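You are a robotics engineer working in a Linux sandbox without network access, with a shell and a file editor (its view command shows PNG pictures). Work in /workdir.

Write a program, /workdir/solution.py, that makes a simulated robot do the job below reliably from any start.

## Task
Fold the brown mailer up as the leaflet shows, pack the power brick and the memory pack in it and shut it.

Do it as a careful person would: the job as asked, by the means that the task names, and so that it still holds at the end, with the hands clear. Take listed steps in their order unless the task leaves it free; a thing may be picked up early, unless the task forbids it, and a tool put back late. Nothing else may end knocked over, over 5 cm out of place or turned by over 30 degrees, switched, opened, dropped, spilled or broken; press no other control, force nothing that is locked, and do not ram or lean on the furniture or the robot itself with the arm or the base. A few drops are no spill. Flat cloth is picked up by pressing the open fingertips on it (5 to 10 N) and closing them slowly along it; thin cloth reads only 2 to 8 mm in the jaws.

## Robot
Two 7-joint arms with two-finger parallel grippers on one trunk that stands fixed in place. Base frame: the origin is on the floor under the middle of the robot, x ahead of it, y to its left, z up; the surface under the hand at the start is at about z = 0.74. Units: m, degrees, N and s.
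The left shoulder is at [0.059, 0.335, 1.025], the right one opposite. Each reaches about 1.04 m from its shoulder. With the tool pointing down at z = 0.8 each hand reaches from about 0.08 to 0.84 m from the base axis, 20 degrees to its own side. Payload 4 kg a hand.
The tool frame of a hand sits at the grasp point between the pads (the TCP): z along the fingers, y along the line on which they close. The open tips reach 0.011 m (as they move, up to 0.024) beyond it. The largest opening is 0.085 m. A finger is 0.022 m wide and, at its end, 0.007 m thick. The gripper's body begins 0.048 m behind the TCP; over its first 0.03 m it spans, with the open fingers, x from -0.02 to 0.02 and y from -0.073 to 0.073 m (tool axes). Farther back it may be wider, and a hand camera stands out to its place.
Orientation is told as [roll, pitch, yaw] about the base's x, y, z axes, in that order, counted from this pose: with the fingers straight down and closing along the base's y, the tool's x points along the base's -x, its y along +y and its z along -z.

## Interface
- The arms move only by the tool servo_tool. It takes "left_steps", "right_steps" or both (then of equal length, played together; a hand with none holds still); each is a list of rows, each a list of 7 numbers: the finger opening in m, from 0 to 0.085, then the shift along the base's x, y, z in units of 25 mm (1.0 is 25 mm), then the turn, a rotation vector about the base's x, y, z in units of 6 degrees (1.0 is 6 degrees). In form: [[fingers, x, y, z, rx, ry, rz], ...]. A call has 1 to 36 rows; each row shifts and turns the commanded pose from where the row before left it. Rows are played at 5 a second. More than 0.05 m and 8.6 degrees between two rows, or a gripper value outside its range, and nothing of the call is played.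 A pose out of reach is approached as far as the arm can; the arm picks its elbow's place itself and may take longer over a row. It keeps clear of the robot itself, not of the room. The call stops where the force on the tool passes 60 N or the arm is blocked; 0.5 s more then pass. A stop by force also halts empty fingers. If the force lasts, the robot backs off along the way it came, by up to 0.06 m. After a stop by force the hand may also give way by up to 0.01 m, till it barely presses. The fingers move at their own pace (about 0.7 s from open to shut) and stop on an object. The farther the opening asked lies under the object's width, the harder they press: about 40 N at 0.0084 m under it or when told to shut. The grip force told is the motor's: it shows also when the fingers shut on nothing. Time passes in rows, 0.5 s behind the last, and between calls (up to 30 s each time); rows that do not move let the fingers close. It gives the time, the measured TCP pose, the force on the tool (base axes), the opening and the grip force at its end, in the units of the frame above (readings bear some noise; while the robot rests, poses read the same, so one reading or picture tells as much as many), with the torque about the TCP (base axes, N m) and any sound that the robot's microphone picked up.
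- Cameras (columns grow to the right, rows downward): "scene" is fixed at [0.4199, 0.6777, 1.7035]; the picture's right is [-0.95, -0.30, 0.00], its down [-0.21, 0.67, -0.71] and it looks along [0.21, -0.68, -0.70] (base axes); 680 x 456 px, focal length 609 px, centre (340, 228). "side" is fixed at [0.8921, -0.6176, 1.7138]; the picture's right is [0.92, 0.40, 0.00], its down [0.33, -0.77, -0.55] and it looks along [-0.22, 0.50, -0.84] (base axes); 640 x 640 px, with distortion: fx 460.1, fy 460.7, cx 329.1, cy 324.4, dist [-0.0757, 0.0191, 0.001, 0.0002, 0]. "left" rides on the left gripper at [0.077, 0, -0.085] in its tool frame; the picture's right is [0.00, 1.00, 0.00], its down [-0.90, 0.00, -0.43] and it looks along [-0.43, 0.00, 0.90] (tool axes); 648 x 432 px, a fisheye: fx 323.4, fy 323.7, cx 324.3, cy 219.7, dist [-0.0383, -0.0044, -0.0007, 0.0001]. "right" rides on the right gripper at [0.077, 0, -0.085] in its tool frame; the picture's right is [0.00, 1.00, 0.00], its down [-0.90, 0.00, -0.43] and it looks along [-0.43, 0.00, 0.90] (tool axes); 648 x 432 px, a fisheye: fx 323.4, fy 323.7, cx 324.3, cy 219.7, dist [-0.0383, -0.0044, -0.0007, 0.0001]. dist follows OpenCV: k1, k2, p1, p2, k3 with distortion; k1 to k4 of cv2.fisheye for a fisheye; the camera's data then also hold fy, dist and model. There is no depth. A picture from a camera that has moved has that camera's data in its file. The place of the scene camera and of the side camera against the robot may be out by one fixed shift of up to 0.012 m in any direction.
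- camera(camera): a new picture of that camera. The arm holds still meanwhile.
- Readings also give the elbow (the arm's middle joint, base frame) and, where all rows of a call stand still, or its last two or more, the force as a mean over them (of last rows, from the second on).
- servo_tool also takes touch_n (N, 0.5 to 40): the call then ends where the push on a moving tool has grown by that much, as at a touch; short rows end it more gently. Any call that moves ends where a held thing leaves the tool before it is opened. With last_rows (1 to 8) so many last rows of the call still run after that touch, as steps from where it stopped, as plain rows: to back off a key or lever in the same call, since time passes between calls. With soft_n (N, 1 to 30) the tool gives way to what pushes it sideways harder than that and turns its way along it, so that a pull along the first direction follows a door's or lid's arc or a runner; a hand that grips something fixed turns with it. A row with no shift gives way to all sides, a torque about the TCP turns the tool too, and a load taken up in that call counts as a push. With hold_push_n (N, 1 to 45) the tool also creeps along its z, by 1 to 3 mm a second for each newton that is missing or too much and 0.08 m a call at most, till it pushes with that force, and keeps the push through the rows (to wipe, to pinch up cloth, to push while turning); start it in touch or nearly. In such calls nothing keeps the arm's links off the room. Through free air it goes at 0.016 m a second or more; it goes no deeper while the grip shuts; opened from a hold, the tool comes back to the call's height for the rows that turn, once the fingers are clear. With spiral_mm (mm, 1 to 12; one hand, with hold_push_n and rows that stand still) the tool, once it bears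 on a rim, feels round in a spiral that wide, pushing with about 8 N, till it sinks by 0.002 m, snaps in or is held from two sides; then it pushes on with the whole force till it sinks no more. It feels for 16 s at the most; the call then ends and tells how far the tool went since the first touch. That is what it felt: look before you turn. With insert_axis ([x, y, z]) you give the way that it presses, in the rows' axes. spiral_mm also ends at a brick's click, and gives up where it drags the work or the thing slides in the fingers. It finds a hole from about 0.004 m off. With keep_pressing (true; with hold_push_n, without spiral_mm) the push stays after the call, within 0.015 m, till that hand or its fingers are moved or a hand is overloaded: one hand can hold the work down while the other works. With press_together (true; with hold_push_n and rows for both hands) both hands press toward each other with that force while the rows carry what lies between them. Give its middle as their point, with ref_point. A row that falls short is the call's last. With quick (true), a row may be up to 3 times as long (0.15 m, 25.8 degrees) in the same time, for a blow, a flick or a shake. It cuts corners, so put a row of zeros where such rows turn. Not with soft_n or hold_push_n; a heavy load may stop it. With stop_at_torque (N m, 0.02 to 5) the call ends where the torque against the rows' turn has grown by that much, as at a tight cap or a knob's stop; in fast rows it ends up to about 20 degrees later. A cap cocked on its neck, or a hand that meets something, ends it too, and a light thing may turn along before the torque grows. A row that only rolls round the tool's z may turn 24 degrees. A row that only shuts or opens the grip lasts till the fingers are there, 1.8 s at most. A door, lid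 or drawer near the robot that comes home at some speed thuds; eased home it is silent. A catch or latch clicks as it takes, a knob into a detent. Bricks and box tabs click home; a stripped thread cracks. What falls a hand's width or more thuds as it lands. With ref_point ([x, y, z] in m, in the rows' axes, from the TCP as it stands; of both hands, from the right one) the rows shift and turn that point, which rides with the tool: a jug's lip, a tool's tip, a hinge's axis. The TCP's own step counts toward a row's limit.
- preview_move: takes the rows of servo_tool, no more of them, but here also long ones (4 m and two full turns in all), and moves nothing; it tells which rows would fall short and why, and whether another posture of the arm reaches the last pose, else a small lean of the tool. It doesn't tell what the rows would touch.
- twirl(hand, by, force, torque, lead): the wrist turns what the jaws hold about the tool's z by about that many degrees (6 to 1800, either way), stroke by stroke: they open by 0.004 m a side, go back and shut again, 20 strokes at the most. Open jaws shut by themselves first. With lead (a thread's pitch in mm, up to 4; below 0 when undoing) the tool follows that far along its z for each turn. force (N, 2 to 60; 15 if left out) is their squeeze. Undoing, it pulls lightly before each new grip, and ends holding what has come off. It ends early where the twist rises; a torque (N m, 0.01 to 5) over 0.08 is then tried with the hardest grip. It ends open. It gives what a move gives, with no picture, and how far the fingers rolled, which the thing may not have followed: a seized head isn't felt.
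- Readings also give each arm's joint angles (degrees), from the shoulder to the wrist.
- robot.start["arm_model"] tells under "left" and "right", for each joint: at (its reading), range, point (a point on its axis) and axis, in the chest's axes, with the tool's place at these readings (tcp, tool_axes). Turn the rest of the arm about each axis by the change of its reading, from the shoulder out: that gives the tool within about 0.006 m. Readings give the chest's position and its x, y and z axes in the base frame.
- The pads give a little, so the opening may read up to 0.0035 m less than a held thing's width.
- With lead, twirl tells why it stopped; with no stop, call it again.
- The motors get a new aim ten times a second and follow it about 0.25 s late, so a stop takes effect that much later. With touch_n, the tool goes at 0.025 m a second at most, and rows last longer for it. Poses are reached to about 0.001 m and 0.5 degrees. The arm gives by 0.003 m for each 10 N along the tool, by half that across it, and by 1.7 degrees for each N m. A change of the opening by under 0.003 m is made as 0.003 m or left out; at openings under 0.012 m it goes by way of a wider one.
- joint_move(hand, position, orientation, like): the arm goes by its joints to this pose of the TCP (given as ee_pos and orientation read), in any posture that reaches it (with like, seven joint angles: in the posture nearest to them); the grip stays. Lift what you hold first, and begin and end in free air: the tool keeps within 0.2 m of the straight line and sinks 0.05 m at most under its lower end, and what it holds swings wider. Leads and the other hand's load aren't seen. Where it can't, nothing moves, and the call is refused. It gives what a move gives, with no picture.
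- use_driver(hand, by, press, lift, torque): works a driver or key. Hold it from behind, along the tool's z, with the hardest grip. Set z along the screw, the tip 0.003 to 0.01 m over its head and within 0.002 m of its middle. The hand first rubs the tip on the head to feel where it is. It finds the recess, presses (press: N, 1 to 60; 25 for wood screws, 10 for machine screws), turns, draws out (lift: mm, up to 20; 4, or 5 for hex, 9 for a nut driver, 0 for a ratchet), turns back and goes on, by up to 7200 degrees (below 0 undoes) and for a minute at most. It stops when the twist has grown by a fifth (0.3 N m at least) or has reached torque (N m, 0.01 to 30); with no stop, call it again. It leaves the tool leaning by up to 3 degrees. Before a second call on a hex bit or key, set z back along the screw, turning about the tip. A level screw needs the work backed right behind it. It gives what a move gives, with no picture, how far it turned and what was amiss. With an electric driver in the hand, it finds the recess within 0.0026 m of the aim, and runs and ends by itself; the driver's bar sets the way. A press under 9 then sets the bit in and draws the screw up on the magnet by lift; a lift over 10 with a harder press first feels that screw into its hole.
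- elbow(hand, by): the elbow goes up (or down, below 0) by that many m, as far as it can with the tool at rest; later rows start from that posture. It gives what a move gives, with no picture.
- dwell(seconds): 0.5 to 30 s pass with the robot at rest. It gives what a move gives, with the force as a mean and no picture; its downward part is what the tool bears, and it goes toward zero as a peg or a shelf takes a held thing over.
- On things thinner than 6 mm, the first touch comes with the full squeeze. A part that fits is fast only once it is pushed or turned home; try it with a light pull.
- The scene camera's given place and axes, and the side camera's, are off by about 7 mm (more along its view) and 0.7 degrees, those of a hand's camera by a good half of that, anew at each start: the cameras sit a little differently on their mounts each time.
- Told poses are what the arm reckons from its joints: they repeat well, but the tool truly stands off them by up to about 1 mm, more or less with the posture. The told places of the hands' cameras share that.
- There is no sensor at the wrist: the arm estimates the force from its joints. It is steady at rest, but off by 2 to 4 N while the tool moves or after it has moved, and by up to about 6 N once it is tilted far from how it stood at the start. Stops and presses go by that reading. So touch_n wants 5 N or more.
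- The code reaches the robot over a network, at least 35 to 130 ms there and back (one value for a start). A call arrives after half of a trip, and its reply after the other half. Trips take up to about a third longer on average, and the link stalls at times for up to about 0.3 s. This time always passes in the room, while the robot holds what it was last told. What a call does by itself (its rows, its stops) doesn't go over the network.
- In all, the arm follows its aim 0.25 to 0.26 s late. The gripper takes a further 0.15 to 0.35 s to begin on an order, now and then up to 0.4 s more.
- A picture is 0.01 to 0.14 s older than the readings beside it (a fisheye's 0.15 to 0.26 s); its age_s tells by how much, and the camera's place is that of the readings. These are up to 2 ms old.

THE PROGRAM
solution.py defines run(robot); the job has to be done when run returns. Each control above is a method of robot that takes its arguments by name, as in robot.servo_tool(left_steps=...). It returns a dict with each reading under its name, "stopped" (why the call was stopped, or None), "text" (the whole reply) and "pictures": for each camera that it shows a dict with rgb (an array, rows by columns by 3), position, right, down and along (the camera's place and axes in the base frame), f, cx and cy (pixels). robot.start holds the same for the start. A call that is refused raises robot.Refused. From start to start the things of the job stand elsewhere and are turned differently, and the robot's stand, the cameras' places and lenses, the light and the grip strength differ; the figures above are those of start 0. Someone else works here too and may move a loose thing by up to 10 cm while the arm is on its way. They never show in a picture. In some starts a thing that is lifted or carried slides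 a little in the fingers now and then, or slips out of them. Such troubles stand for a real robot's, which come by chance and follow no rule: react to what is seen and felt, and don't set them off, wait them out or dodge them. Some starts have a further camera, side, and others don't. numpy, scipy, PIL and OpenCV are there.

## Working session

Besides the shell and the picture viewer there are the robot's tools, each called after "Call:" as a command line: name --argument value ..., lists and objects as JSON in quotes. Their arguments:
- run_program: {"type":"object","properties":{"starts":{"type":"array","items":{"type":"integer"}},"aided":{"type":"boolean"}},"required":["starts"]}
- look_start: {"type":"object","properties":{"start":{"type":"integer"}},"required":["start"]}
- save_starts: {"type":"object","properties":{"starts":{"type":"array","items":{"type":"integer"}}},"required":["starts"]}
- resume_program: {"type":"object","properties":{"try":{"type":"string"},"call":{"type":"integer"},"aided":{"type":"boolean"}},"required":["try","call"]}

Start 0 reads:
t: 0.0
left_ee_pos: [0.4567, 0.5874, 1.0217]
left_orientation: [0.0, 0.0, 0.0]
left_contact_force: [0.0, 0.0, 0.0]
left_torque: [0.0, 0.0, 0.0]
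left_gripper_width: 0.0853
left_gripper_force: 0.1
left_joint angles: [-13.1, 25.0, 31.1, 81.8, -12.9, 76.7, -135.3]
left_elbow: [0.2351, 0.377, 1.4049]
right_ee_pos: [0.5134, -0.4128, 1.0309]
right_orientation: [0.0, -0.1, 0.0]
right_contact_force: [0.0, 0.0, 0.0]
right_torque: [0.0, 0.0, 0.0]
right_gripper_width: 0.0853
right_gripper_force: 0.1
right_joint angles: [27.2, 29.9, 61.8, 83.7, -26.3, 81.9, -145.1]
right_elbow: [0.255, -0.24, 1.3869]
chest position: [0.0, 0.0, 1.0247]
chest axes: [[1.0, -0.0002, 0.0], [0.0002, 1.0, 0.0], [0.0, 0.0, 1.0]]
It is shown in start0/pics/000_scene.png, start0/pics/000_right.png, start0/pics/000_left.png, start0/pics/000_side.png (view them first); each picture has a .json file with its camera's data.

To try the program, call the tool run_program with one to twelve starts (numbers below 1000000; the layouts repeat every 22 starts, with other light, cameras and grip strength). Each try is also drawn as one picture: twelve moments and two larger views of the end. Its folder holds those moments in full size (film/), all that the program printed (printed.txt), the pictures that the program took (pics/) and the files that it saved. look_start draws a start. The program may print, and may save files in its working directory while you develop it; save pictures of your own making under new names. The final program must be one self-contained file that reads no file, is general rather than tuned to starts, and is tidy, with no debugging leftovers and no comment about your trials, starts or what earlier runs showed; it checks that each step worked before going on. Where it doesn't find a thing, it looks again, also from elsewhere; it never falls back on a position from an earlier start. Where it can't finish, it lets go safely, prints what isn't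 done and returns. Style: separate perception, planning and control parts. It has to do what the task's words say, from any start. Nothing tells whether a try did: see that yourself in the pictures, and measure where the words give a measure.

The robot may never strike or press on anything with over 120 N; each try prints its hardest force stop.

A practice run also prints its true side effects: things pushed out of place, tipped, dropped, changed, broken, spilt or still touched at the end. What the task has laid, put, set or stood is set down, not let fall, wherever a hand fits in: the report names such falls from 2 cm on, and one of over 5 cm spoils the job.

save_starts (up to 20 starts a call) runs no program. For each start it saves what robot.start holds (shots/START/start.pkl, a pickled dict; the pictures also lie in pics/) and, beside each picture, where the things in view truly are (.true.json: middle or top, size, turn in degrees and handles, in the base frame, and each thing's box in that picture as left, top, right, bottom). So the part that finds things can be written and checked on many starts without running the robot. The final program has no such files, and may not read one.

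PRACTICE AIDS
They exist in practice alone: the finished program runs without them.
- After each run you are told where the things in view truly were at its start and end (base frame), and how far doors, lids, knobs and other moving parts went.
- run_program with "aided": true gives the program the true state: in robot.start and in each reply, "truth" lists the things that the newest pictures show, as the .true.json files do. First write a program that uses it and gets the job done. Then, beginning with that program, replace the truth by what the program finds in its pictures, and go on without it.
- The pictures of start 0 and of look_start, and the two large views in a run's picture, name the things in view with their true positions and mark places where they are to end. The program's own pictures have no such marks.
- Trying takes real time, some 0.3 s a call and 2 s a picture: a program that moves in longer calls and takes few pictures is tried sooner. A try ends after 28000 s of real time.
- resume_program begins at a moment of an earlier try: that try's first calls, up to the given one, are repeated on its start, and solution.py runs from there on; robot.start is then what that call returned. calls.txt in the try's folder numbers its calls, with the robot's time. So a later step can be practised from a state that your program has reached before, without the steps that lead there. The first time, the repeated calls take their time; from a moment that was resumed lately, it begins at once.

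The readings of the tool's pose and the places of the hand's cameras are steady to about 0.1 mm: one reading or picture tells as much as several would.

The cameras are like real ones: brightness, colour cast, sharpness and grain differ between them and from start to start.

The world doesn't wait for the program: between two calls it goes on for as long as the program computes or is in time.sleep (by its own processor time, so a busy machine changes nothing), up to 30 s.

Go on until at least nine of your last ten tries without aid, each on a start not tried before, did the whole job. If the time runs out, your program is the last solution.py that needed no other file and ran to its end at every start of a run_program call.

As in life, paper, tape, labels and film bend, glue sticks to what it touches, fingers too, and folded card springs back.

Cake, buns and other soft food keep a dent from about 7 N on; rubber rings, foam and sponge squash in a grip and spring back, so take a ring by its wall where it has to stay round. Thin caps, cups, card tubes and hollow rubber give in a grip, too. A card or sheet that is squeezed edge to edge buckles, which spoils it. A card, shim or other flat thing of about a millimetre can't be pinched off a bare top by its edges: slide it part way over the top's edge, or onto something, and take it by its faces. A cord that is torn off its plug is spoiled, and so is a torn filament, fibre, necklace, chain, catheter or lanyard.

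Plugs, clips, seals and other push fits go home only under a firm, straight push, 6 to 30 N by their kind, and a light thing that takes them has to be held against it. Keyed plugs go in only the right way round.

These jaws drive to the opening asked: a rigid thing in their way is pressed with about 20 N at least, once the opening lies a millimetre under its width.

```bash
cd /workdir; ls -laR . | head -60; nproc; free -g; python3 -V; python3 -c "import numpy, scipy, cv2, PIL; print(numpy.__version__, scipy.__version__, cv2.__version__, PIL.__version__)"; pip list 2>/dev/null
```

```text
.:
total 16
drwxr-xr-x  4 agent agent 4096 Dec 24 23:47 .
drwxr-xr-x 22 root  root  4096 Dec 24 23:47 ..
drwxr-xr-x  2 agent agent 4096 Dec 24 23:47 pics
drwxr-xr-x  3 agent agent 4096 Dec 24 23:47 start0

./pics:
total 8
drwxr-xr-x 2 agent agent 4096 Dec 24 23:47 .
drwxr-xr-x 4 agent agent 4096 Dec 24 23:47 ..

./start0:
total 12
drwxr-xr-x 3 agent agent 4096 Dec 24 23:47 .
drwxr-xr-x 4 agent agent 4096 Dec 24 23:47 ..
drwxr-xr-x 2 agent agent 4096 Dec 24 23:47 pics

./start0/pics:
total 1836
drwxr-xr-x 2 agent agent   4096 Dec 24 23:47 .
drwxr-xr-x 3 agent agent   4096 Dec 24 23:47 ..
-rw-r--r-- 1 agent agent    275 Jan  1  1970 000_left.json
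-rw-r--r-- 1 agent agent 403978 Jan  1  1970 000_left.png
-rw-r--r-- 1 agent agent    272 Jan  1  1970 000_right.json
-rw-r--r-- 1 agent agent 425633 Jan  1  1970 000_right.png
-rw-r--r-- 1 agent agent    198 Jan  1  1970 000_scene.json
-rw-r--r-- 1 agent agent 442908 Jan  1  1970 000_scene.png
-rw-r--r-- 1 agent agent    275 Jan  1  1970 000_side.json
-rw-r--r-- 1 agent agent 576587 Jan  1  1970 000_side.png
2
               total        used        free      shared  buff/cache   available
Mem:               3           0           3           0           0           3
Swap:              0           0           0
Python 3.13.15
2.3.5 1.16.1 4.12.0 12.3.0
```

View /workdir/start0/pics/000_scene.png

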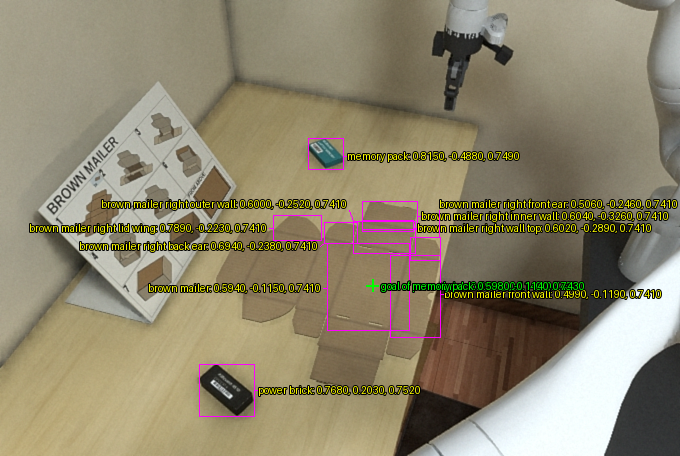

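View /workdir/start0/pics/000_side.png

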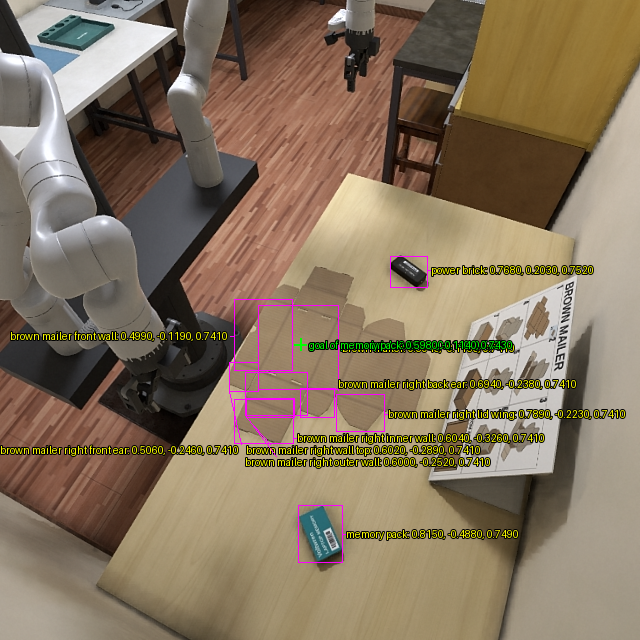

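View /workdir/start0/pics/000_left.png

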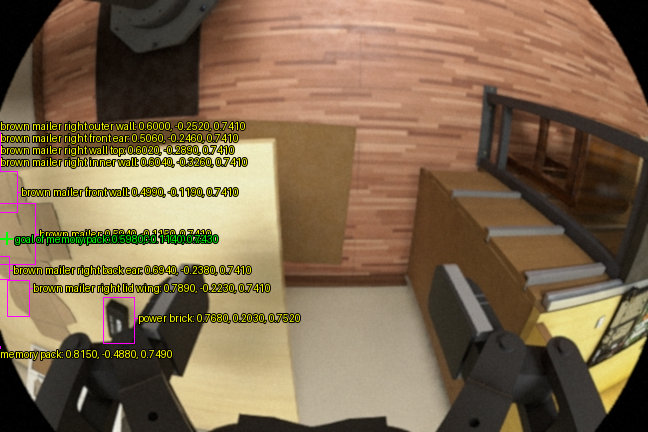

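View /workdir/start0/pics/000_right.png

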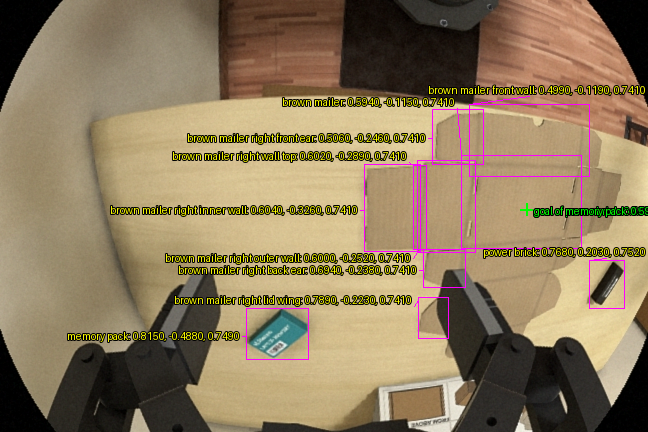

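Call:
save_starts --starts '[0,1,2,3,4,5,6,7,8,9,10,11,12,13,14,15,16,17,18,19]'

```text
shots/0: start.pkl, pics/000_scene.true.json, pics/000_right.true.json, pics/000_left.true.json, pics/000_side.true.json
shots/1: start.pkl, pics/000_scene.true.json, pics/000_right.true.json, pics/000_left.true.json, pics/000_side.true.json
shots/2: start.pkl, pics/000_scene.true.json, pics/000_right.true.json, pics/000_left.true.json, pics/000_side.true.json
shots/3: start.pkl, pics/000_scene.true.json, pics/000_right.true.json, pics/000_left.true.json, pics/000_side.true.json
shots/4: start.pkl, pics/000_scene.true.json, pics/000_right.true.json, pics/000_left.true.json, pics/000_side.true.json
shots/5: start.pkl, pics/000_scene.true.json, pics/000_right.true.json, pics/000_left.true.json, pics/000_side.true.json
shots/6: start.pkl, pics/000_scene.true.json, pics/000_right.true.json, pics/000_left.true.json, pics/000_side.true.json
shots/7: start.pkl, pics/000_scene.true.json, pics/000_right.true.json, pics/000_left.true.json, pics/000_side.true.json
shots/8: start.pkl, pics/000_scene.true.json, pics/000_right.true.json, pics/000_left.true.json, pics/000_side.true.json
shots/9: start.pkl, pics/000_scene.true.json, pics/000_right.true.json, pics/000_left.true.json, pics/000_side.true.json
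shots/10: start.pkl, pics/000_scene.true.json, pics/000_right.true.json, pics/000_left.true.json, pics/000_side.true.json
shots/11: start.pkl, pics/000_scene.true.json, pics/000_right.true.json, pics/000_left.true.json, pics/000_side.true.json
shots/12: start.pkl, pics/000_scene.true.json, pics/000_right.true.json, pics/000_left.true.json, pics/000_side.true.json
shots/13: start.pkl, pics/000_scene.true.json, pics/000_right.true.json, pics/000_left.true.json, pics/000_side.true.json
shots/14: start.pkl, pics/000_scene.true.json, pics/000_right.true.json, pics/000_left.true.json, pics/000_side.true.json
shots/15: start.pkl, pics/000_scene.true.json, pics/000_right.true.json, pics/000_left.true.json, pics/000_side.true.json
shots/16: start.pkl, pics/000_scene.true.json, pics/000_right.true.json, pics/000_left.true.json, pics/000_side.true.json
shots/17: start.pkl, pics/000_scene.true.json, pics/000_right.true.json, pics/000_left.true.json, pics/000_side.true.json
shots/18: start.pkl, pics/000_scene.true.json, pics/000_right.true.json, pics/000_left.true.json, pics/000_side.true.json
shots/19: start.pkl, pics/000_scene.true.json, pics/000_right.true.json, pics/000_left.true.json, pics/000_side.true.json
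```

```bash
cd /workdir; cat start0/pics/*.json; ls -R shots | head -40
```

```text
{"position": [0.3792, 0.5882, 1.1061], "right": [0.0004, 1.0, -0.0002], "down": [0.9028, -0.0003, 0.4302], "along": [0.4302, -0.0004, -0.9028], "f": 323.4, "cx": 324.3, "cy": 219.7, "fy": 323.7, "dist": [-0.0383, -0.0044, -0.0007, 0.0001], "model": "fisheye", "age_s": 0.208}{"position": [0.4356, -0.4135, 1.1152], "right": [0.0007, 1.0, -0.0008], "down": [0.902, -0.0003, 0.4317], "along": [0.4317, -0.001, -0.902], "f": 323.4, "cx": 324.3, "cy": 219.7, "fy": 323.7, "dist": [-0.0383, -0.0044, -0.0007, 0.0001], "model": "fisheye", "age_s": 0.18}{"position": [0.4199, 0.6777, 1.7035], "right": [-0.9543, -0.2989, 0.0], "down": [-0.2103, 0.6714, -0.7106], "along": [0.2124, -0.6781, -0.7036], "f": 608.7, "cx": 340.0, "cy": 228.0, "age_s": 0.03}{"position": [0.8921, -0.6176, 1.7138], "right": [0.9177, 0.3972, 0.0], "down": [0.3322, -0.7675, -0.5482], "along": [-0.2178, 0.5031, -0.8363], "f": 460.1, "cx": 329.1, "cy": 324.4, "fy": 460.7, "dist": [-0.0757, 0.0191, 0.001, 0.0002, 0], "model": "radial", "age_s": 0.045}shots:
0
1
10
11
12
13
14
15
16
17
18
19
2
3
4
5
6
7
8
9

shots/0:
pics
start.pkl

shots/0/pics:
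000_left.json
000_left.png
000_left.true.json
000_right.json
000_right.png
000_right.true.json
000_scene.json
000_scene.png
000_scene.true.json
000_side.json
000_side.png
000_side.true.json
```

```bash
cd /workdir; cat shots/0/pics/000_scene.true.json; echo; echo; cat shots/0/pics/000_side.true.json | head -c 1500; python3 -c "
import pickle
s=pickle.load(open('shots/0/start.pkl','rb'))
for k,v in s.items():
    if k=='pictures':
        for c,p in v.items(): print(c,{a:(b if a!='rgb' else b.shape) for a,b in p.items()})
    else: print(k,':',v)
"
```

```text
{"time_s": 0.0, "things": [{"name": "brown mailer", "centre": [0.594, -0.115, 0.741], "size": [0.206, 0.123, 0.003], "yaw": -87.0, "tilt": 0, "foot_top_z": [0.74, 0.743], "box": [327, 243, 409, 330]}, {"name": "power brick", "centre": [0.768, 0.203, 0.752], "size": [0.096, 0.042, 0.024], "yaw": 158.0, "tilt": 0, "foot_top_z": [0.74, 0.764], "box": [199, 364, 254, 416]}, {"name": "brown mailer inside", "top": [0.598, -0.114, 0.743], "size": [0.162, 0.096], "yaw": -87.0}, {"name": "memory pack", "centre": [0.815, -0.488, 0.749], "size": [0.09, 0.052, 0.018], "yaw": 138.0, "tilt": 0, "foot_top_z": [0.74, 0.758], "box": [308, 138, 343, 169]}, {"name": "brown mailer right inner wall", "centre": [0.604, -0.326, 0.741], "handles": [[0.605, -0.352, 0.741]], "moves": "turns", "axis": [-1.0, -0.04, 0.0], "pivot": [0.602, -0.293, 0.741], "now": 0.0, "shut_open": [90.0, 0.0], "box": [362, 201, 417, 229]}, {"name": "brown mailer right wall top", "centre": [0.602, -0.289, 0.741], "moves": "turns", "axis": [-1.0, -0.04, 0.0], "pivot": [0.602, -0.286, 0.741], "now": 0.0, "shut_open": [90.0, 0.0], "box": [362, 220, 413, 231]}, {"name": "brown mailer right front ear", "centre": [0.506, -0.246, 0.741], "handles": [[0.511, -0.268, 0.741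]], "moves": "turns", "axis": [-1.0, -0.04, 0.0], "pivot": [0.503, -0.219, 0.741], "now": -0.0, "shut_open": [90.0, 0.0], "box": [410, 237, 440, 260]}, {"name": "brown mailer right outer wall", "centre": [0.6, -0.252, 0.741], "moves": "turns", "axis": [-1.0, -0.04, 0.0], "pivot": [0.599, -0.218, 0.741], "now": 0.0, "shut_open": [90.0, 0.0], "box": [353, 221, 415, 253]}, {"name": "brown mailer right back ear", "centre": [0.694, -0.238, 0.741], "handles": [[0.691, -0.26, 0.741]], "moves": "turns", "axis": [-1.0, -0.04, 0.0], "pivot": [0.695, -0.21, 0.741], "now": 0.0, "shut_open": [90.0, 0.0], "box": [324, 222, 357, 243]}, {"name": "brown mailer front wall", "centre": [0.499, -0.119, 0.741], "moves": "turns", "axis": [-0.04, 1.0, 0.0], "pivot": [0.533, -0.117, 0.741], "now": 0.0, "shut_open": [90.0, 0.0], "box": [390, 255, 440, 337]}, {"name": "brown mailer right lid wing", "centre": [0.789, -0.223, 0.741], "handles": [[0.803, -0.248, 0.741]], "moves": "turns", "axis": [-1.0, -0.04, 0.0], "pivot": [0.786, -0.198, 0.741], "now": 0.0, "shut_open": [90.0, 0.0], "box": [273, 215, 321, 240]}]}

{"time_s": 0.0, "things": [{"name": "brown mailer", "centre": [0.594, -0.115, 0.741], "size": [0.206, 0.123, 0.003], "yaw": -87.0, "tilt": 0, "foot_top_z": [0.74, 0.743], "box": [258, 305, 338, 389]}, {"name": "power brick", "centre": [0.768, 0.203, 0.752], "size": [0.096, 0.042, 0.024], "yaw": 158.0, "tilt": 0, "foot_top_z": [0.74, 0.764], "box": [390, 256, 427, 287]}, {"name": "brown mailer inside", "top": [0.598, -0.114, 0.743], "size": [0.162, 0.096], "yaw": -87.0}, {"name": "memory pack", "centre": [0.815, -0.488, 0.749], "size": [0.09, 0.052, 0.018], "yaw": 138.0, "tilt": 0, "foot_top_z": [0.74, 0.758], "box": [298, 505, 342, 562]}, {"name": "brown mailer right inner wall", "centre":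 [0.604, -0.326, 0.741], "handles": [[0.605, -0.352, 0.741]], "moves": "turns", "axis": [-1.0, -0.04, 0.0], "pivot": [0.602, -0.293, 0.741], "now": 0.0, "shut_open": [90.0, 0.0], "box": [234, 399, 293, 443]}, {"name": "brown mailer right wall top", "centre": [0.602, -0.289, 0.741], "moves": "turns", "axis": [-1.0, -0.04, 0.0], "pivot": [0.602, -0.286, 0.741], "now": 0.0, "shut_open": [90.0, 0.0], "box": [246, 398, 294, 417]}, {"name": "brown mailer right front ear", "centre": [0.506, -0.246, 0.741], "handles": [[0.511, -0.268, 0.741]], "moves": "turns", "axis": [-1.0, -0.04, 0.0], "pivot": [0.503, -0.219, 0.741], "now": -0.0, "shut_open": [90.0, 0.0], "box": [229, 362, 258, 391]}, {"name": "brown mailer right outer wall", "centre": [0.6, -0.252, 0.741], "moves": "turns", "axis": [-1.0, -0.04stopped : None
text : t: 0.0
left_ee_pos: [0.4567, 0.5874, 1.0217]
left_orientation: [0.0, 0.0, 0.0]
left_contact_force: [0.0, 0.0, 0.0]
left_torque: [0.0, 0.0, 0.0]
left_gripper_width: 0.0853
left_gripper_force: 0.1
left_joint angles: [-13.1, 25.0, 31.1, 81.8, -12.9, 76.7, -135.3]
left_elbow: [0.2351, 0.377, 1.4049]
right_ee_pos: [0.5134, -0.4128, 1.0309]
right_orientation: [0.0, -0.1, 0.0]
right_contact_force: [0.0, 0.0, 0.0]
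right_torque: [0.0, 0.0, 0.0]
right_gripper_width: 0.0853
right_gripper_force: 0.1
right_joint angles: [27.2, 29.9, 61.8, 83.7, -26.3, 81.9, -145.1]
right_elbow: [0.255, -0.24, 1.3869]
chest position: [0.0, 0.0, 1.0247]
chest axes: [[1.0, -0.0002, 0.0], [0.0002, 1.0, 0.0], [0.0, 0.0, 1.0]]
t : 0.0
left_ee_pos : [0.4567, 0.5874, 1.0217]
left_orientation : [0.0, 0.0, 0.0]
left_contact_force : [0.0, 0.0, 0.0]
left_torque : [0.0, 0.0, 0.0]
left_gripper_width : 0.0853
left_gripper_force : 0.1
left_joint angles : [-13.1, 25.0, 31.1, 81.8, -12.9, 76.7, -135.3]
left_elbow : [0.2351, 0.377, 1.4049]
right_ee_pos : [0.5134, -0.4128, 1.0309]
right_orientation : [0.0, -0.1, 0.0]
right_contact_force : [0.0, 0.0, 0.0]
right_torque : [0.0, 0.0, 0.0]
right_gripper_width : 0.0853
right_gripper_force : 0.1
right_joint angles : [27.2, 29.9, 61.8, 83.7, -26.3, 81.9, -145.1]
right_elbow : [0.255, -0.24, 1.3869]
chest position : [0.0, 0.0, 1.0247]
chest axes : [[1.0, -0.0002, 0.0], [0.0002, 1.0, 0.0], [0.0, 0.0, 1.0]]
scene {'position': array([0.4199, 0.6777, 1.7035]), 'right': array([-0.9543, -0.2989,  0.    ]), 'down': array([-0.2103,  0.6714, -0.7106]), 'along': array([ 0.2124, -0.6781, -0.7036]), 'f': 608.7, 'cx': 340.0, 'cy': 228.0, 'age_s': 0.03, 'rgb': (456, 680, 3)}
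right {'position': array([ 0.4356, -0.4135,  1.1152]), 'right': array([ 7.e-04,  1.e+00, -8.e-04]), 'down': array([ 9.020e-01, -3.000e-04,  4.317e-01]), 'along': array([ 0.4317, -0.001 , -0.902 ]), 'f': 323.4, 'cx': 324.3, 'cy': 219.7, 'fy': 323.7, 'dist': array([-0.0383, -0.0044, -0.0007,  0.0001]), 'model': 'fisheye', 'age_s': 0.18, 'rgb': (432, 648, 3)}
left {'position': array([0.3792, 0.5882, 1.1061]), 'right': array([ 4.e-04,  1.e+00, -2.e-04]), 'down': array([ 9.028e-01, -3.000e-04,  4.302e-01]), 'along': array([ 4.302e-01, -4.000e-04, -9.028e-01]), 'f': 323.4, 'cx': 324.3, 'cy': 219.7, 'fy': 323.7, 'dist': array([-0.0383, -0.0044, -0.0007,  0.0001]), 'model': 'fisheye', 'age_s': 0.208, 'rgb': (432, 648, 3)}
side {'position': array([ 0.8921, -0.6176,  1.7138]), 'right': array([0.9177, 0.3972, 0.    ]), 'down': array([ 0.3322, -0.7675, -0.5482]), 'along': array([-0.2178,  0.5031, -0.8363]), 'f': 460.1, 'cx': 329.1, 'cy': 324.4, 'fy': 460.7, 'dist': array([-0.0757,  0.0191,  0.001 ,  0.0002,  0.    ]), 'model': 'radial', 'age_s': 0.045, 'rgb': (640, 640, 3)}
arm_model : {'left': {'at': [-13.07, 25.02, 31.06, 81.82, -12.91, 76.71, -135.3], 'range': [[-175.0, 175.0], [-126.0, 126.0], [-175.0, 175.0], [2.0, 145.0], [-175.0, 175.0], [-117.0, 117.0], [-175.0, 175.0]], 'point': [[0.06, 0.33, -0.1284], [0.0588, 0.3352, 0.0], [0.144, 0.3616, 0.1906], [0.2348, 0.377, 0.3799], [0.3831, 0.5151, 0.3306], [0.4565, 0.5875, 0.3063], [0.4565, 0.5875, 0.1388]], 'axis': [[0.0, 0.0, -1.0], [-0.2262, 0.9741, 0.0], [0.412, 0.0956, 0.9062], [-0.6491, 0.7287, 0.2182], [0.6916, 0.6848, -0.2298], [-0.7035, 0.7107, 0.0008], [-0.0004, 0.0007, -1.0]], 'slides': [False, False, False, False, False, False, False], 'tcp': [0.4565, 0.5876, -0.0032], 'tool_axes': [[-1.0, -0.0002, 0.0004], [-0.0002, 1.0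, 0.0007], [-0.0004, 0.0007, -1.0]]}, 'right': {'at': [27.23, 29.87, 61.77, 83.7, -26.34, 81.95, -145.06], 'range': [[-175.0, 175.0], [-126.0, 126.0], [-175.0, 175.0], [2.0, 145.0], [-175.0, 175.0], [-117.0, 117.0], [-175.0, 175.0]], 'point': [[0.06, -0.33, -0.1284], [0.0625, -0.3348, 0.0], [0.1585, -0.2925, 0.1824], [0.2546, -0.2397, 0.3621], [0.4268, -0.353, 0.3303], [0.5129, -0.4129, 0.3156], [0.5132, -0.4128, 0.1481]], 'axis': [[0.0, 0.0, 1.0], [-0.4576, 0.8892, 0.0], [-0.4428, -0.2279, -0.8672], [0.4629, 0.7702, -0.4388], [-0.8118, 0.5671, 0.139], [0.5728, 0.8197, 0.0007], [-0.0013, 0.0001, 1.0]], 'slides': [False, False, False, False, False, False, False], 'tcp': [0.5134, -0.4128, 0.0061], 'tool_axes': [[-1.0, 0.0001, -0.0013], [0.0001, 1.0, -0.0001], [0.0013, -0.0001, -1.0]]}}
```

Call:
save_starts --starts '[20,21,22,23,24,25,26,27,28,29,30,31,32,33,34,35,36,37,38,39]'

```text
shots/20: start.pkl, pics/000_scene.true.json, pics/000_right.true.json, pics/000_left.true.json, pics/000_side.true.json
shots/21: start.pkl, pics/000_scene.true.json, pics/000_right.true.json, pics/000_left.true.json, pics/000_side.true.json
shots/22: start.pkl, pics/000_scene.true.json, pics/000_right.true.json, pics/000_left.true.json, pics/000_side.true.json
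shots/23: start.pkl, pics/000_scene.true.json, pics/000_right.true.json, pics/000_left.true.json, pics/000_side.true.json
shots/24: start.pkl, pics/000_scene.true.json, pics/000_right.true.json, pics/000_left.true.json, pics/000_side.true.json
shots/25: start.pkl, pics/000_scene.true.json, pics/000_right.true.json, pics/000_left.true.json, pics/000_side.true.json
shots/26: start.pkl, pics/000_scene.true.json, pics/000_right.true.json, pics/000_left.true.json, pics/000_side.true.json
shots/27: start.pkl, pics/000_scene.true.json, pics/000_right.true.json, pics/000_left.true.json, pics/000_side.true.json
shots/28: start.pkl, pics/000_scene.true.json, pics/000_right.true.json, pics/000_left.true.json, pics/000_side.true.json
shots/29: start.pkl, pics/000_scene.true.json, pics/000_right.true.json, pics/000_left.true.json, pics/000_side.true.json
shots/30: start.pkl, pics/000_scene.true.json, pics/000_right.true.json, pics/000_left.true.json, pics/000_side.true.json
shots/31: start.pkl, pics/000_scene.true.json, pics/000_right.true.json, pics/000_left.true.json, pics/000_side.true.json
shots/32: start.pkl, pics/000_scene.true.json, pics/000_right.true.json, pics/000_left.true.json, pics/000_side.true.json
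shots/33: start.pkl, pics/000_scene.true.json, pics/000_right.true.json, pics/000_left.true.json, pics/000_side.true.json
shots/34: start.pkl, pics/000_scene.true.json, pics/000_right.true.json, pics/000_left.true.json, pics/000_side.true.json
shots/35: start.pkl, pics/000_scene.true.json, pics/000_right.true.json, pics/000_left.true.json, pics/000_side.true.json
shots/36: start.pkl, pics/000_scene.true.json, pics/000_right.true.json, pics/000_left.true.json, pics/000_side.true.json
shots/37: start.pkl, pics/000_scene.true.json, pics/000_right.true.json, pics/000_left.true.json, pics/000_side.true.json
shots/38: start.pkl, pics/000_scene.true.json, pics/000_right.true.json, pics/000_left.true.json, pics/000_side.true.json
shots/39: start.pkl, pics/000_scene.true.json, pics/000_right.true.json, pics/000_left.true.json, pics/000_side.true.json
```

```bash
cd /workdir; mkdir -p dev view; cat > dev/summ.py <<'E'
import json,glob,pickle,numpy as np
for s in range(40):
    th={}
    for f in glob.glob(f'shots/{s}/pics/*.true.json'):
        for t in json.load(open(f))['things']: th[t['name']]=t
    st=pickle.load(open(f'shots/{s}/start.pkl','rb'))
    m=th['brown mailer']
    print(s, m['centre'],m['size'],m['yaw'],'| brick',th['power brick']['centre'],th['power brick']['size'],th['power brick']['yaw'],'| mem',th['memory pack']['centre'],th['memory pack']['size'],th['memory pack']['yaw'], [k for k in th if 'mailer' not in k and k not in('power brick','memory pack')], list(st['pictures']))
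E
python3 dev/summ.py
python3 - <<'E'
from PIL import Image
import os
for cam in ['scene','side']:
    ims=[Image.open(f'/workdir/shots/{s}/pics/000_{cam}.png') for s in range(12)]
    w,h=ims[0].size
    M=Image.new('RGB',(w*3,h*2))
    for i in range(6): M.paste(ims[i],((i%3)*w,(i//3)*h))
    M.save(f'/workdir/view/m_{cam}.png')
E
```

```text
0 [0.594, -0.115, 0.741] [0.206, 0.123, 0.003] -87.0 | brick [0.768, 0.203, 0.752] [0.096, 0.042, 0.024] 158.0 | mem [0.815, -0.488, 0.749] [0.09, 0.052, 0.018] 138.0 [] ['scene', 'right', 'left', 'side']
1 [0.55, -0.066, 0.741] [0.206, 0.123, 0.003] -75.0 | brick [0.713, 0.189, 0.752] [0.096, 0.042, 0.024] -178.0 | mem [0.787, -0.255, 0.749] [0.09, 0.052, 0.018] 170.0 [] ['scene', 'right', 'left', 'side']
2 [0.588, 0.089, 0.741] [0.206, 0.123, 0.003] -107.0 | brick [0.812, 0.339, 0.752] [0.096, 0.042, 0.024] 128.0 | mem [0.64, -0.186, 0.749] [0.09, 0.052, 0.018] 153.0 [] ['scene', 'right', 'left', 'side']
3 [0.614, -0.22, 0.741] [0.206, 0.123, 0.003] -21.0 | brick [0.456, 0.141, 0.752] [0.096, 0.042, 0.024] 47.0 | mem [0.679, -0.468, 0.749] [0.09, 0.052, 0.018] -20.0 [] ['scene', 'right', 'left', 'side']
4 [0.569, 0.202, 0.741] [0.206, 0.123, 0.003] 179.0 | brick [0.679, 0.453, 0.752] [0.096, 0.042, 0.024] 41.0 | mem [0.586, -0.292, 0.749] [0.09, 0.052, 0.018] 71.0 [] ['scene', 'right', 'left', 'side']
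5 [0.536, -0.106, 0.741] [0.206, 0.123, 0.003] -113.0 | brick [0.656, 0.335, 0.752] [0.096, 0.042, 0.024] -118.0 | mem [0.634, -0.407, 0.749] [0.09, 0.052, 0.018] 152.0 [] ['scene', 'right', 'left', 'side']
6 [0.483, 0.045, 0.741] [0.206, 0.123, 0.003] -122.0 | brick [0.698, 0.312, 0.752] [0.096, 0.042, 0.024] 180.0 | mem [0.569, -0.351, 0.749] [0.09, 0.052, 0.018] 84.0 [] ['scene', 'right', 'left', 'side']
7 [0.597, -0.017, 0.741] [0.206, 0.123, 0.003] -84.0 | brick [0.829, 0.24, 0.752] [0.096, 0.042, 0.024] 134.0 | mem [0.737, -0.381, 0.749] [0.09, 0.052, 0.018] -16.0 [] ['scene', 'right', 'left', 'side']
8 [0.56, 0.138, 0.741] [0.206, 0.123, 0.003] -127.0 | brick [0.789, 0.353, 0.752] [0.096, 0.042, 0.024] 98.0 | mem [0.716, -0.258, 0.749] [0.09, 0.052, 0.018] -50.0 [] ['scene', 'right', 'left', 'side']
9 [0.446, -0.004, 0.741] [0.206, 0.123, 0.003] -76.0 | brick [0.637, 0.251, 0.752] [0.096, 0.042, 0.024] -157.0 | mem [0.629, -0.267, 0.749] [0.09, 0.052, 0.018] 5.0 [] ['scene', 'right', 'left', 'side']
10 [0.574, -0.013, 0.741] [0.206, 0.123, 0.003] 121.0 | brick [0.668, 0.404, 0.752] [0.096, 0.042, 0.024] -75.0 | mem [0.831, -0.333, 0.749] [0.09, 0.052, 0.018] 69.0 [] ['scene', 'right', 'left', 'side']
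11 [0.599, 0.021, 0.741] [0.206, 0.123, 0.003] -81.0 | brick [0.644, 0.355, 0.752] [0.096, 0.042, 0.024] -165.0 | mem [0.923, -0.275, 0.749] [0.09, 0.052, 0.018] -131.0 [] ['scene', 'right', 'left', 'side']
12 [0.523, 0.04, 0.741] [0.206, 0.123, 0.003] -88.0 | brick [0.686, 0.352, 0.752] [0.096, 0.042, 0.024] -131.0 | mem [0.709, -0.197, 0.749] [0.09, 0.052, 0.018] -4.0 [] ['scene', 'right', 'left', 'side']
13 [0.566, 0.066, 0.741] [0.206, 0.123, 0.003] -131.0 | brick [0.646, 0.382, 0.752] [0.096, 0.042, 0.024] -108.0 | mem [0.813, -0.275, 0.749] [0.09, 0.052, 0.018] -63.0 [] ['scene', 'right', 'left', 'side']
14 [0.557, 0.087, 0.741] [0.206, 0.123, 0.003] -69.0 | brick [0.634, 0.39, 0.752] [0.096, 0.042, 0.024] -59.0 | mem [0.699, -0.349, 0.749] [0.09, 0.052, 0.018] 80.0 [] ['scene', 'right', 'left', 'side']
15 [0.519, 0.091, 0.741] [0.206, 0.123, 0.003] -60.0 | brick [0.772, 0.35, 0.752] [0.096, 0.042, 0.024] -64.0 | mem [0.74, -0.161, 0.749] [0.09, 0.052, 0.018] 113.0 [] ['scene', 'right', 'left', 'side']
16 [0.599, 0.003, 0.741] [0.206, 0.123, 0.003] -94.0 | brick [0.735, 0.278, 0.752] [0.096, 0.042, 0.024] -146.0 | mem [0.802, -0.39, 0.749] [0.09, 0.052, 0.018] 58.0 [] ['scene', 'right', 'left', 'side']
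17 [0.517, 0.004, 0.741] [0.206, 0.123, 0.003] -100.0 | brick [0.593, 0.294, 0.752] [0.096, 0.042, 0.024] -24.0 | mem [0.592, -0.272, 0.749] [0.09, 0.052, 0.018] -140.0 [] ['scene', 'right', 'left', 'side']
18 [0.581, 0.081, 0.741] [0.206, 0.123, 0.003] -106.0 | brick [0.745, 0.293, 0.752] [0.096, 0.042, 0.024] -119.0 | mem [0.661, -0.227, 0.749] [0.09, 0.052, 0.018] -15.0 [] ['scene', 'right', 'left', 'side']
19 [0.557, 0.024, 0.741] [0.206, 0.123, 0.003] -20.0 | brick [0.594, 0.449, 0.752] [0.096, 0.042, 0.024] -85.0 | mem [0.584, -0.245, 0.749] [0.09, 0.052, 0.018] 134.0 [] ['scene', 'right', 'left', 'side']
20 [0.601, -0.011, 0.741] [0.206, 0.123, 0.003] -99.0 | brick [0.654, 0.311, 0.752] [0.096, 0.042, 0.024] 150.0 | mem [0.761, -0.362, 0.749] [0.09, 0.052, 0.018] -40.0 [] ['scene', 'right', 'left', 'side']
21 [0.496, 0.019, 0.741] [0.206, 0.123, 0.003] -93.0 | brick [0.784, 0.239, 0.752] [0.096, 0.042, 0.024] 166.0 | mem [0.706, -0.375, 0.749] [0.09, 0.052, 0.018] 33.0 [] ['scene', 'right', 'left', 'side']
22 [0.594, -0.115, 0.741] [0.206, 0.123, 0.003] -87.0 | brick [0.768, 0.203, 0.752] [0.096, 0.042, 0.024] 158.0 | mem [0.815, -0.488, 0.749] [0.09, 0.052, 0.018] 138.0 [] ['scene', 'right', 'left', 'side']
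23 [0.55, -0.066, 0.741] [0.206, 0.123, 0.003] -75.0 | brick [0.713, 0.189, 0.752] [0.096, 0.042, 0.024] -178.0 | mem [0.787, -0.255, 0.749] [0.09, 0.052, 0.018] 170.0 [] ['scene', 'right', 'left', 'side']
24 [0.588, 0.089, 0.741] [0.206, 0.123, 0.003] -107.0 | brick [0.812, 0.339, 0.752] [0.096, 0.042, 0.024] 128.0 | mem [0.64, -0.186, 0.749] [0.09, 0.052, 0.018] 153.0 [] ['scene', 'right', 'left', 'side']
25 [0.614, -0.22, 0.741] [0.206, 0.123, 0.003] -21.0 | brick [0.456, 0.141, 0.752] [0.096, 0.042, 0.024] 47.0 | mem [0.679, -0.468, 0.749] [0.09, 0.052, 0.018] -20.0 [] ['scene', 'right', 'left', 'side']
26 [0.569, 0.202, 0.741] [0.206, 0.123, 0.003] 179.0 | brick [0.679, 0.453, 0.752] [0.096, 0.042, 0.024] 41.0 | mem [0.586, -0.292, 0.749] [0.09, 0.052, 0.018] 71.0 [] ['scene', 'right', 'left', 'side']
27 [0.536, -0.106, 0.741] [0.206, 0.123, 0.003] -113.0 | brick [0.656, 0.335, 0.752] [0.096, 0.042, 0.024] -118.0 | mem [0.634, -0.406, 0.749] [0.09, 0.052, 0.018] 152.0 [] ['scene', 'right', 'left', 'side']
28 [0.483, 0.045, 0.741] [0.206, 0.123, 0.003] -122.0 | brick [0.698, 0.312, 0.752] [0.096, 0.042, 0.024] 180.0 | mem [0.569, -0.351, 0.749] [0.09, 0.052, 0.018] 84.0 [] ['scene', 'right', 'left', 'side']
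29 [0.597, -0.016, 0.741] [0.206, 0.123, 0.003] -84.0 | brick [0.829, 0.24, 0.752] [0.096, 0.042, 0.024] 134.0 | mem [0.737, -0.381, 0.749] [0.09, 0.052, 0.018] -16.0 [] ['scene', 'right', 'left', 'side']
30 [0.56, 0.138, 0.741] [0.206, 0.123, 0.003] -127.0 | brick [0.789, 0.353, 0.752] [0.096, 0.042, 0.024] 98.0 | mem [0.716, -0.258, 0.749] [0.09, 0.052, 0.018] -50.0 [] ['scene', 'right', 'left', 'side']
31 [0.446, -0.004, 0.741] [0.206, 0.123, 0.003] -76.0 | brick [0.637, 0.251, 0.752] [0.096, 0.042, 0.024] -157.0 | mem [0.629, -0.267, 0.749] [0.09, 0.052, 0.018] 5.0 [] ['scene', 'right', 'left', 'side']
32 [0.574, -0.013, 0.741] [0.206, 0.123, 0.003] 121.0 | brick [0.668, 0.404, 0.752] [0.096, 0.042, 0.024] -75.0 | mem [0.831, -0.333, 0.749] [0.09, 0.052, 0.018] 69.0 [] ['scene', 'right', 'left', 'side']
33 [0.599, 0.021, 0.741] [0.206, 0.123, 0.003] -81.0 | brick [0.644, 0.355, 0.752] [0.096, 0.042, 0.024] -165.0 | mem [0.923, -0.275, 0.749] [0.09, 0.052, 0.018] -131.0 [] ['scene', 'right', 'left', 'side']
34 [0.523, 0.04, 0.741] [0.206, 0.123, 0.003] -88.0 | brick [0.686, 0.352, 0.752] [0.096, 0.042, 0.024] -131.0 | mem [0.709, -0.197, 0.749] [0.09, 0.052, 0.018] -4.0 [] ['scene', 'right', 'left', 'side']
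35 [0.566, 0.066, 0.741] [0.206, 0.123, 0.003] -131.0 | brick [0.646, 0.382, 0.752] [0.096, 0.042, 0.024] -108.0 | mem [0.813, -0.275, 0.749] [0.09, 0.052, 0.018] -63.0 [] ['scene', 'right', 'left', 'side']
36 [0.557, 0.087, 0.741] [0.206, 0.123, 0.003] -69.0 | brick [0.634, 0.39, 0.752] [0.096, 0.042, 0.024] -59.0 | mem [0.699, -0.349, 0.749] [0.09, 0.052, 0.018] 80.0 [] ['scene', 'right', 'left', 'side']
37 [0.519, 0.09, 0.741] [0.206, 0.123, 0.003] -60.0 | brick [0.772, 0.35, 0.752] [0.096, 0.042, 0.024] -64.0 | mem [0.74, -0.161, 0.749] [0.09, 0.052, 0.018] 113.0 [] ['scene', 'right', 'left', 'side']
38 [0.599, 0.003, 0.741] [0.206, 0.123, 0.003] -94.0 | brick [0.735, 0.278, 0.752] [0.096, 0.042, 0.024] -146.0 | mem [0.802, -0.39, 0.749] [0.09, 0.052, 0.018] 58.0 [] ['scene', 'right', 'left', 'side']
39 [0.517, 0.004, 0.741] [0.206, 0.123, 0.003] -100.0 | brick [0.593, 0.294, 0.752] [0.096, 0.042, 0.024] -24.0 | mem [0.592, -0.272, 0.749] [0.09, 0.052, 0.018] -140.0 [] ['scene', 'right', 'left', 'side']
```

View /workdir/view/m_scene.png

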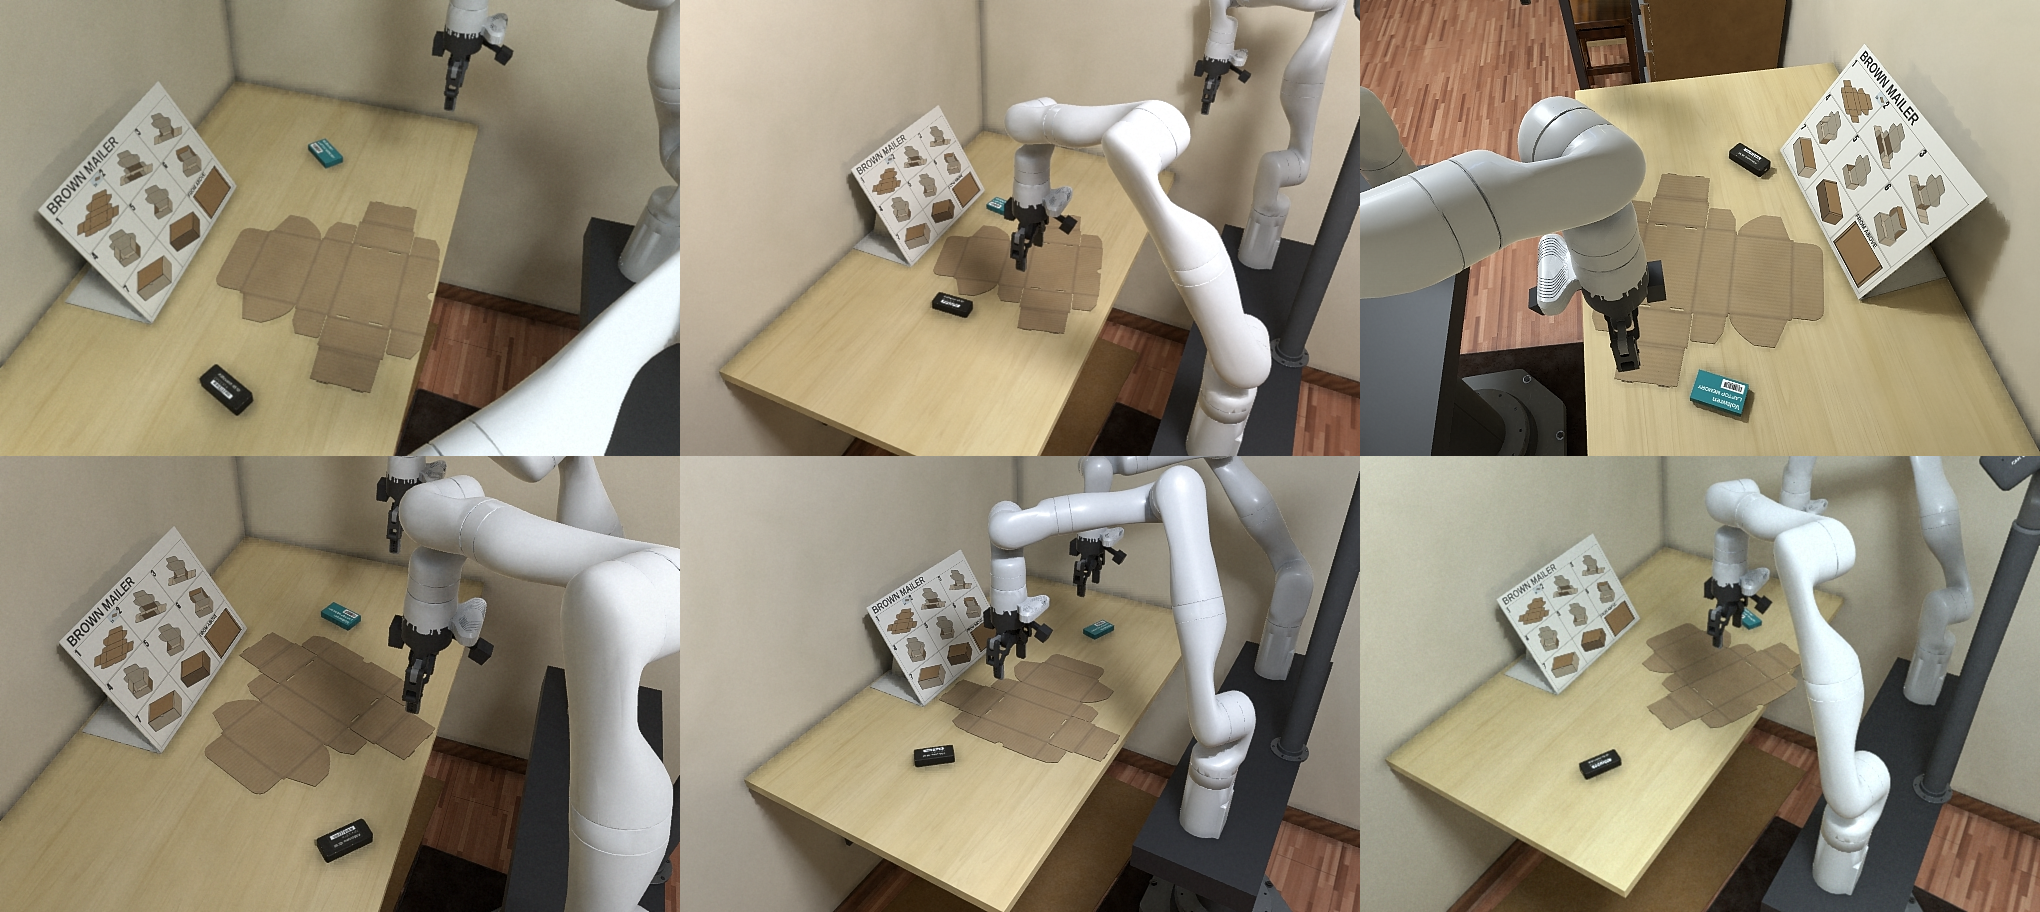

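```bash
cd /workdir; cat > dev/cam.py <<'E'
import numpy as np, cv2, json, pickle
from PIL import Image
def load(path):
    d=json.load(open(path.replace('.png','.json')))
    for k in ('position','right','down','along'): d[k]=np.array(d[k],float)
    d['rgb']=np.array(Image.open(path).convert('RGB'))
    return d
def project(c,P):
    P=np.asarray(P,float); sh=P.shape[:-1]; P=P.reshape(-1,3)-c['position']
    x=P@c['right']; y=P@c['down']; z=P@c['along']
    f=c['f']; fy=c.get('fy',f); m=c.get('model')
    if m=='fisheye':
        r=np.hypot(x,y); th=np.arctan2(r,z); k=c['dist']
        td=th*(1+k[0]*th**2+k[1]*th**4+k[2]*th**6+k[3]*th**8)
        s=td/np.maximum(r,1e-9); u=x*s; v=y*s
    else:
        z=np.maximum(z,1e-6); u=x/z; v=y/z
        if m is not None:
            k1,k2,p1,p2,k3=c['dist']; r2=u*u+v*v; g=1+k1*r2+k2*r2**2+k3*r2**3
            u,v=u*g+2*p1*u*v+p2*(r2+2*u*u), v*g+p1*(r2+2*v*v)+2*p2*u*v
    return np.stack([c['cx']+f*u,c['cy']+fy*v],-1).reshape(*sh,2)
def rectify(c,origin,eu,ev,nu,nv):
    U,V=np.meshgrid(np.arange(nu),np.arange(nv))
    P=np.asarray(origin)+U[...,None]*np.asarray(eu)+V[...,None]*np.asarray(ev)
    uv=project(c,P).astype(np.float32)
    return cv2.remap(c['rgb'],uv[...,0],uv[...,1],cv2.INTER_CUBIC)
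E
python3 - <<'E'
import sys; sys.path.insert(0,'/workdir/dev')
from cam import *
ims=[]
for s in range(22):
    c=load(f'/workdir/shots/{s}/pics/000_scene.png')
    d=load(f'/workdir/shots/{s}/pics/000_side.png')
    print(s,c['position'],c['f'],c['rgb'].shape,c.get('model'),'|',d['position'],d['f'],d['rgb'].shape)
    # top view
    r=rectify(c,[1.3,0.9,0.74],[0,-0.004,0],[-0.004,0,0],450,280)
    r2=rectify(d,[1.3,0.9,0.74],[0,-0.004,0],[-0.004,0,0],450,280)
    ims.append((r,r2))
for k in range(2):
  M=np.zeros((280*6,450*4,3),np.uint8)
  for i,r in enumerate(ims):
    M[(i//4)*280:(i//4+1)*280,(i%4)*450:(i%4+1)*450]=r[k]
    cv2.putText(M,str(i),((i%4)*450+5,(i//4)*280+25),0,0.9,(255,0,0),2)
  Image.fromarray(M).save(f'/workdir/view/top_all{k}.png')
E
```

```text
0 [0.4199 0.6777 1.7035] 608.7 (456, 680, 3) None | [ 0.8921 -0.6176  1.7138] 460.1 (640, 640, 3)
1 [0.1002 1.1669 1.8099] 626.4 (456, 680, 3) None | [0.3153 0.5685 1.4125] 633.5 (640, 640, 3)
2 [ 0.5636 -0.46    1.6031] 507.0 (456, 680, 3) None | [0.7011 0.9253 1.6052] 565.8 (640, 640, 3)
3 [0.26   0.7177 1.7435] 626.4 (456, 680, 3) None | [0.8056 0.3579 1.5893] 487.3 (640, 640, 3)
4 [-0.0847  1.3101  1.7662] 626.4 (456, 680, 3) None | [0.2166 0.7458 1.3749] 564.8 (640, 640, 3)
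5 [-0.068   1.1104  1.8735] 626.4 (456, 680, 3) None | [0.2468 0.5766 1.4504] 587.8 (640, 640, 3)
6 [-0.1165  1.0685  1.6273] 626.4 (456, 680, 3) None | [-0.5503  1.6954  2.1056] 805.8 (640, 640, 3)
7 [0.3007 0.6652 1.6891] 612.0 (456, 680, 3) None | [1.0348 0.6532 1.6886] 466.2 (640, 640, 3)
8 [0.4505 0.8684 1.6036] 521.9 (456, 680, 3) None | [-0.4622  1.8051  2.0391] 805.8 (640, 640, 3)
9 [0.3831 0.6883 1.4193] 551.5 (456, 680, 3) None | [-0.2006  1.1016  1.8565] 805.8 (640, 640, 3)
10 [0.8637 0.5431 1.685 ] 480.4 (456, 680, 3) None | [-0.0577  0.8349  2.286 ] 805.8 (640, 640, 3)
11 [1.2000e-03 1.1024e+00 2.0228e+00] 626.4 (456, 680, 3) None | [0.79   0.5688 1.6608] 573.8 (640, 640, 3)
12 [0.6881 0.8668 1.6056] 569.5 (456, 680, 3) None | [ 0.4562 -0.4196  1.5944] 574.7 (640, 640, 3)
13 [0.7315 0.5873 1.6849] 392.9 (456, 680, 3) None | [-0.0529  0.9102  2.2247] 805.8 (640, 640, 3)
14 [-0.2216  1.4844  2.2632] 626.4 (456, 680, 3) None | [0.7857 0.6978 1.4786] 583.0 (640, 640, 3)
15 [0.212  0.9097 1.6962] 626.4 (456, 680, 3) None | [0.8192 0.7343 1.3919] 653.8 (640, 640, 3)
16 [0.2054 0.6571 1.677 ] 626.4 (456, 680, 3) None | [0.4077 1.2916 2.2007] 805.8 (640, 640, 3)
17 [0.0919 0.8394 1.5828] 626.4 (456, 680, 3) None | [0.9251 0.4644 1.5005] 497.6 (640, 640, 3)
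18 [0.3142 0.8087 1.623 ] 626.4 (456, 680, 3) None | [ 0.9422 -0.3907  1.6204] 510.9 (640, 640, 3)
19 [0.2528 0.6311 1.5222] 551.9 (456, 680, 3) None | [-0.0844  1.2008  1.902 ] 805.8 (640, 640, 3)
20 [0.3953 0.604  1.4725] 457.1 (456, 680, 3) None | [0.9797 0.74   1.8111] 784.1 (640, 640, 3)
21 [0.1618 0.8653 1.5618] 626.4 (456, 680, 3) None | [-0.1367  1.5639  2.0442] 805.8 (640, 640, 3)
```

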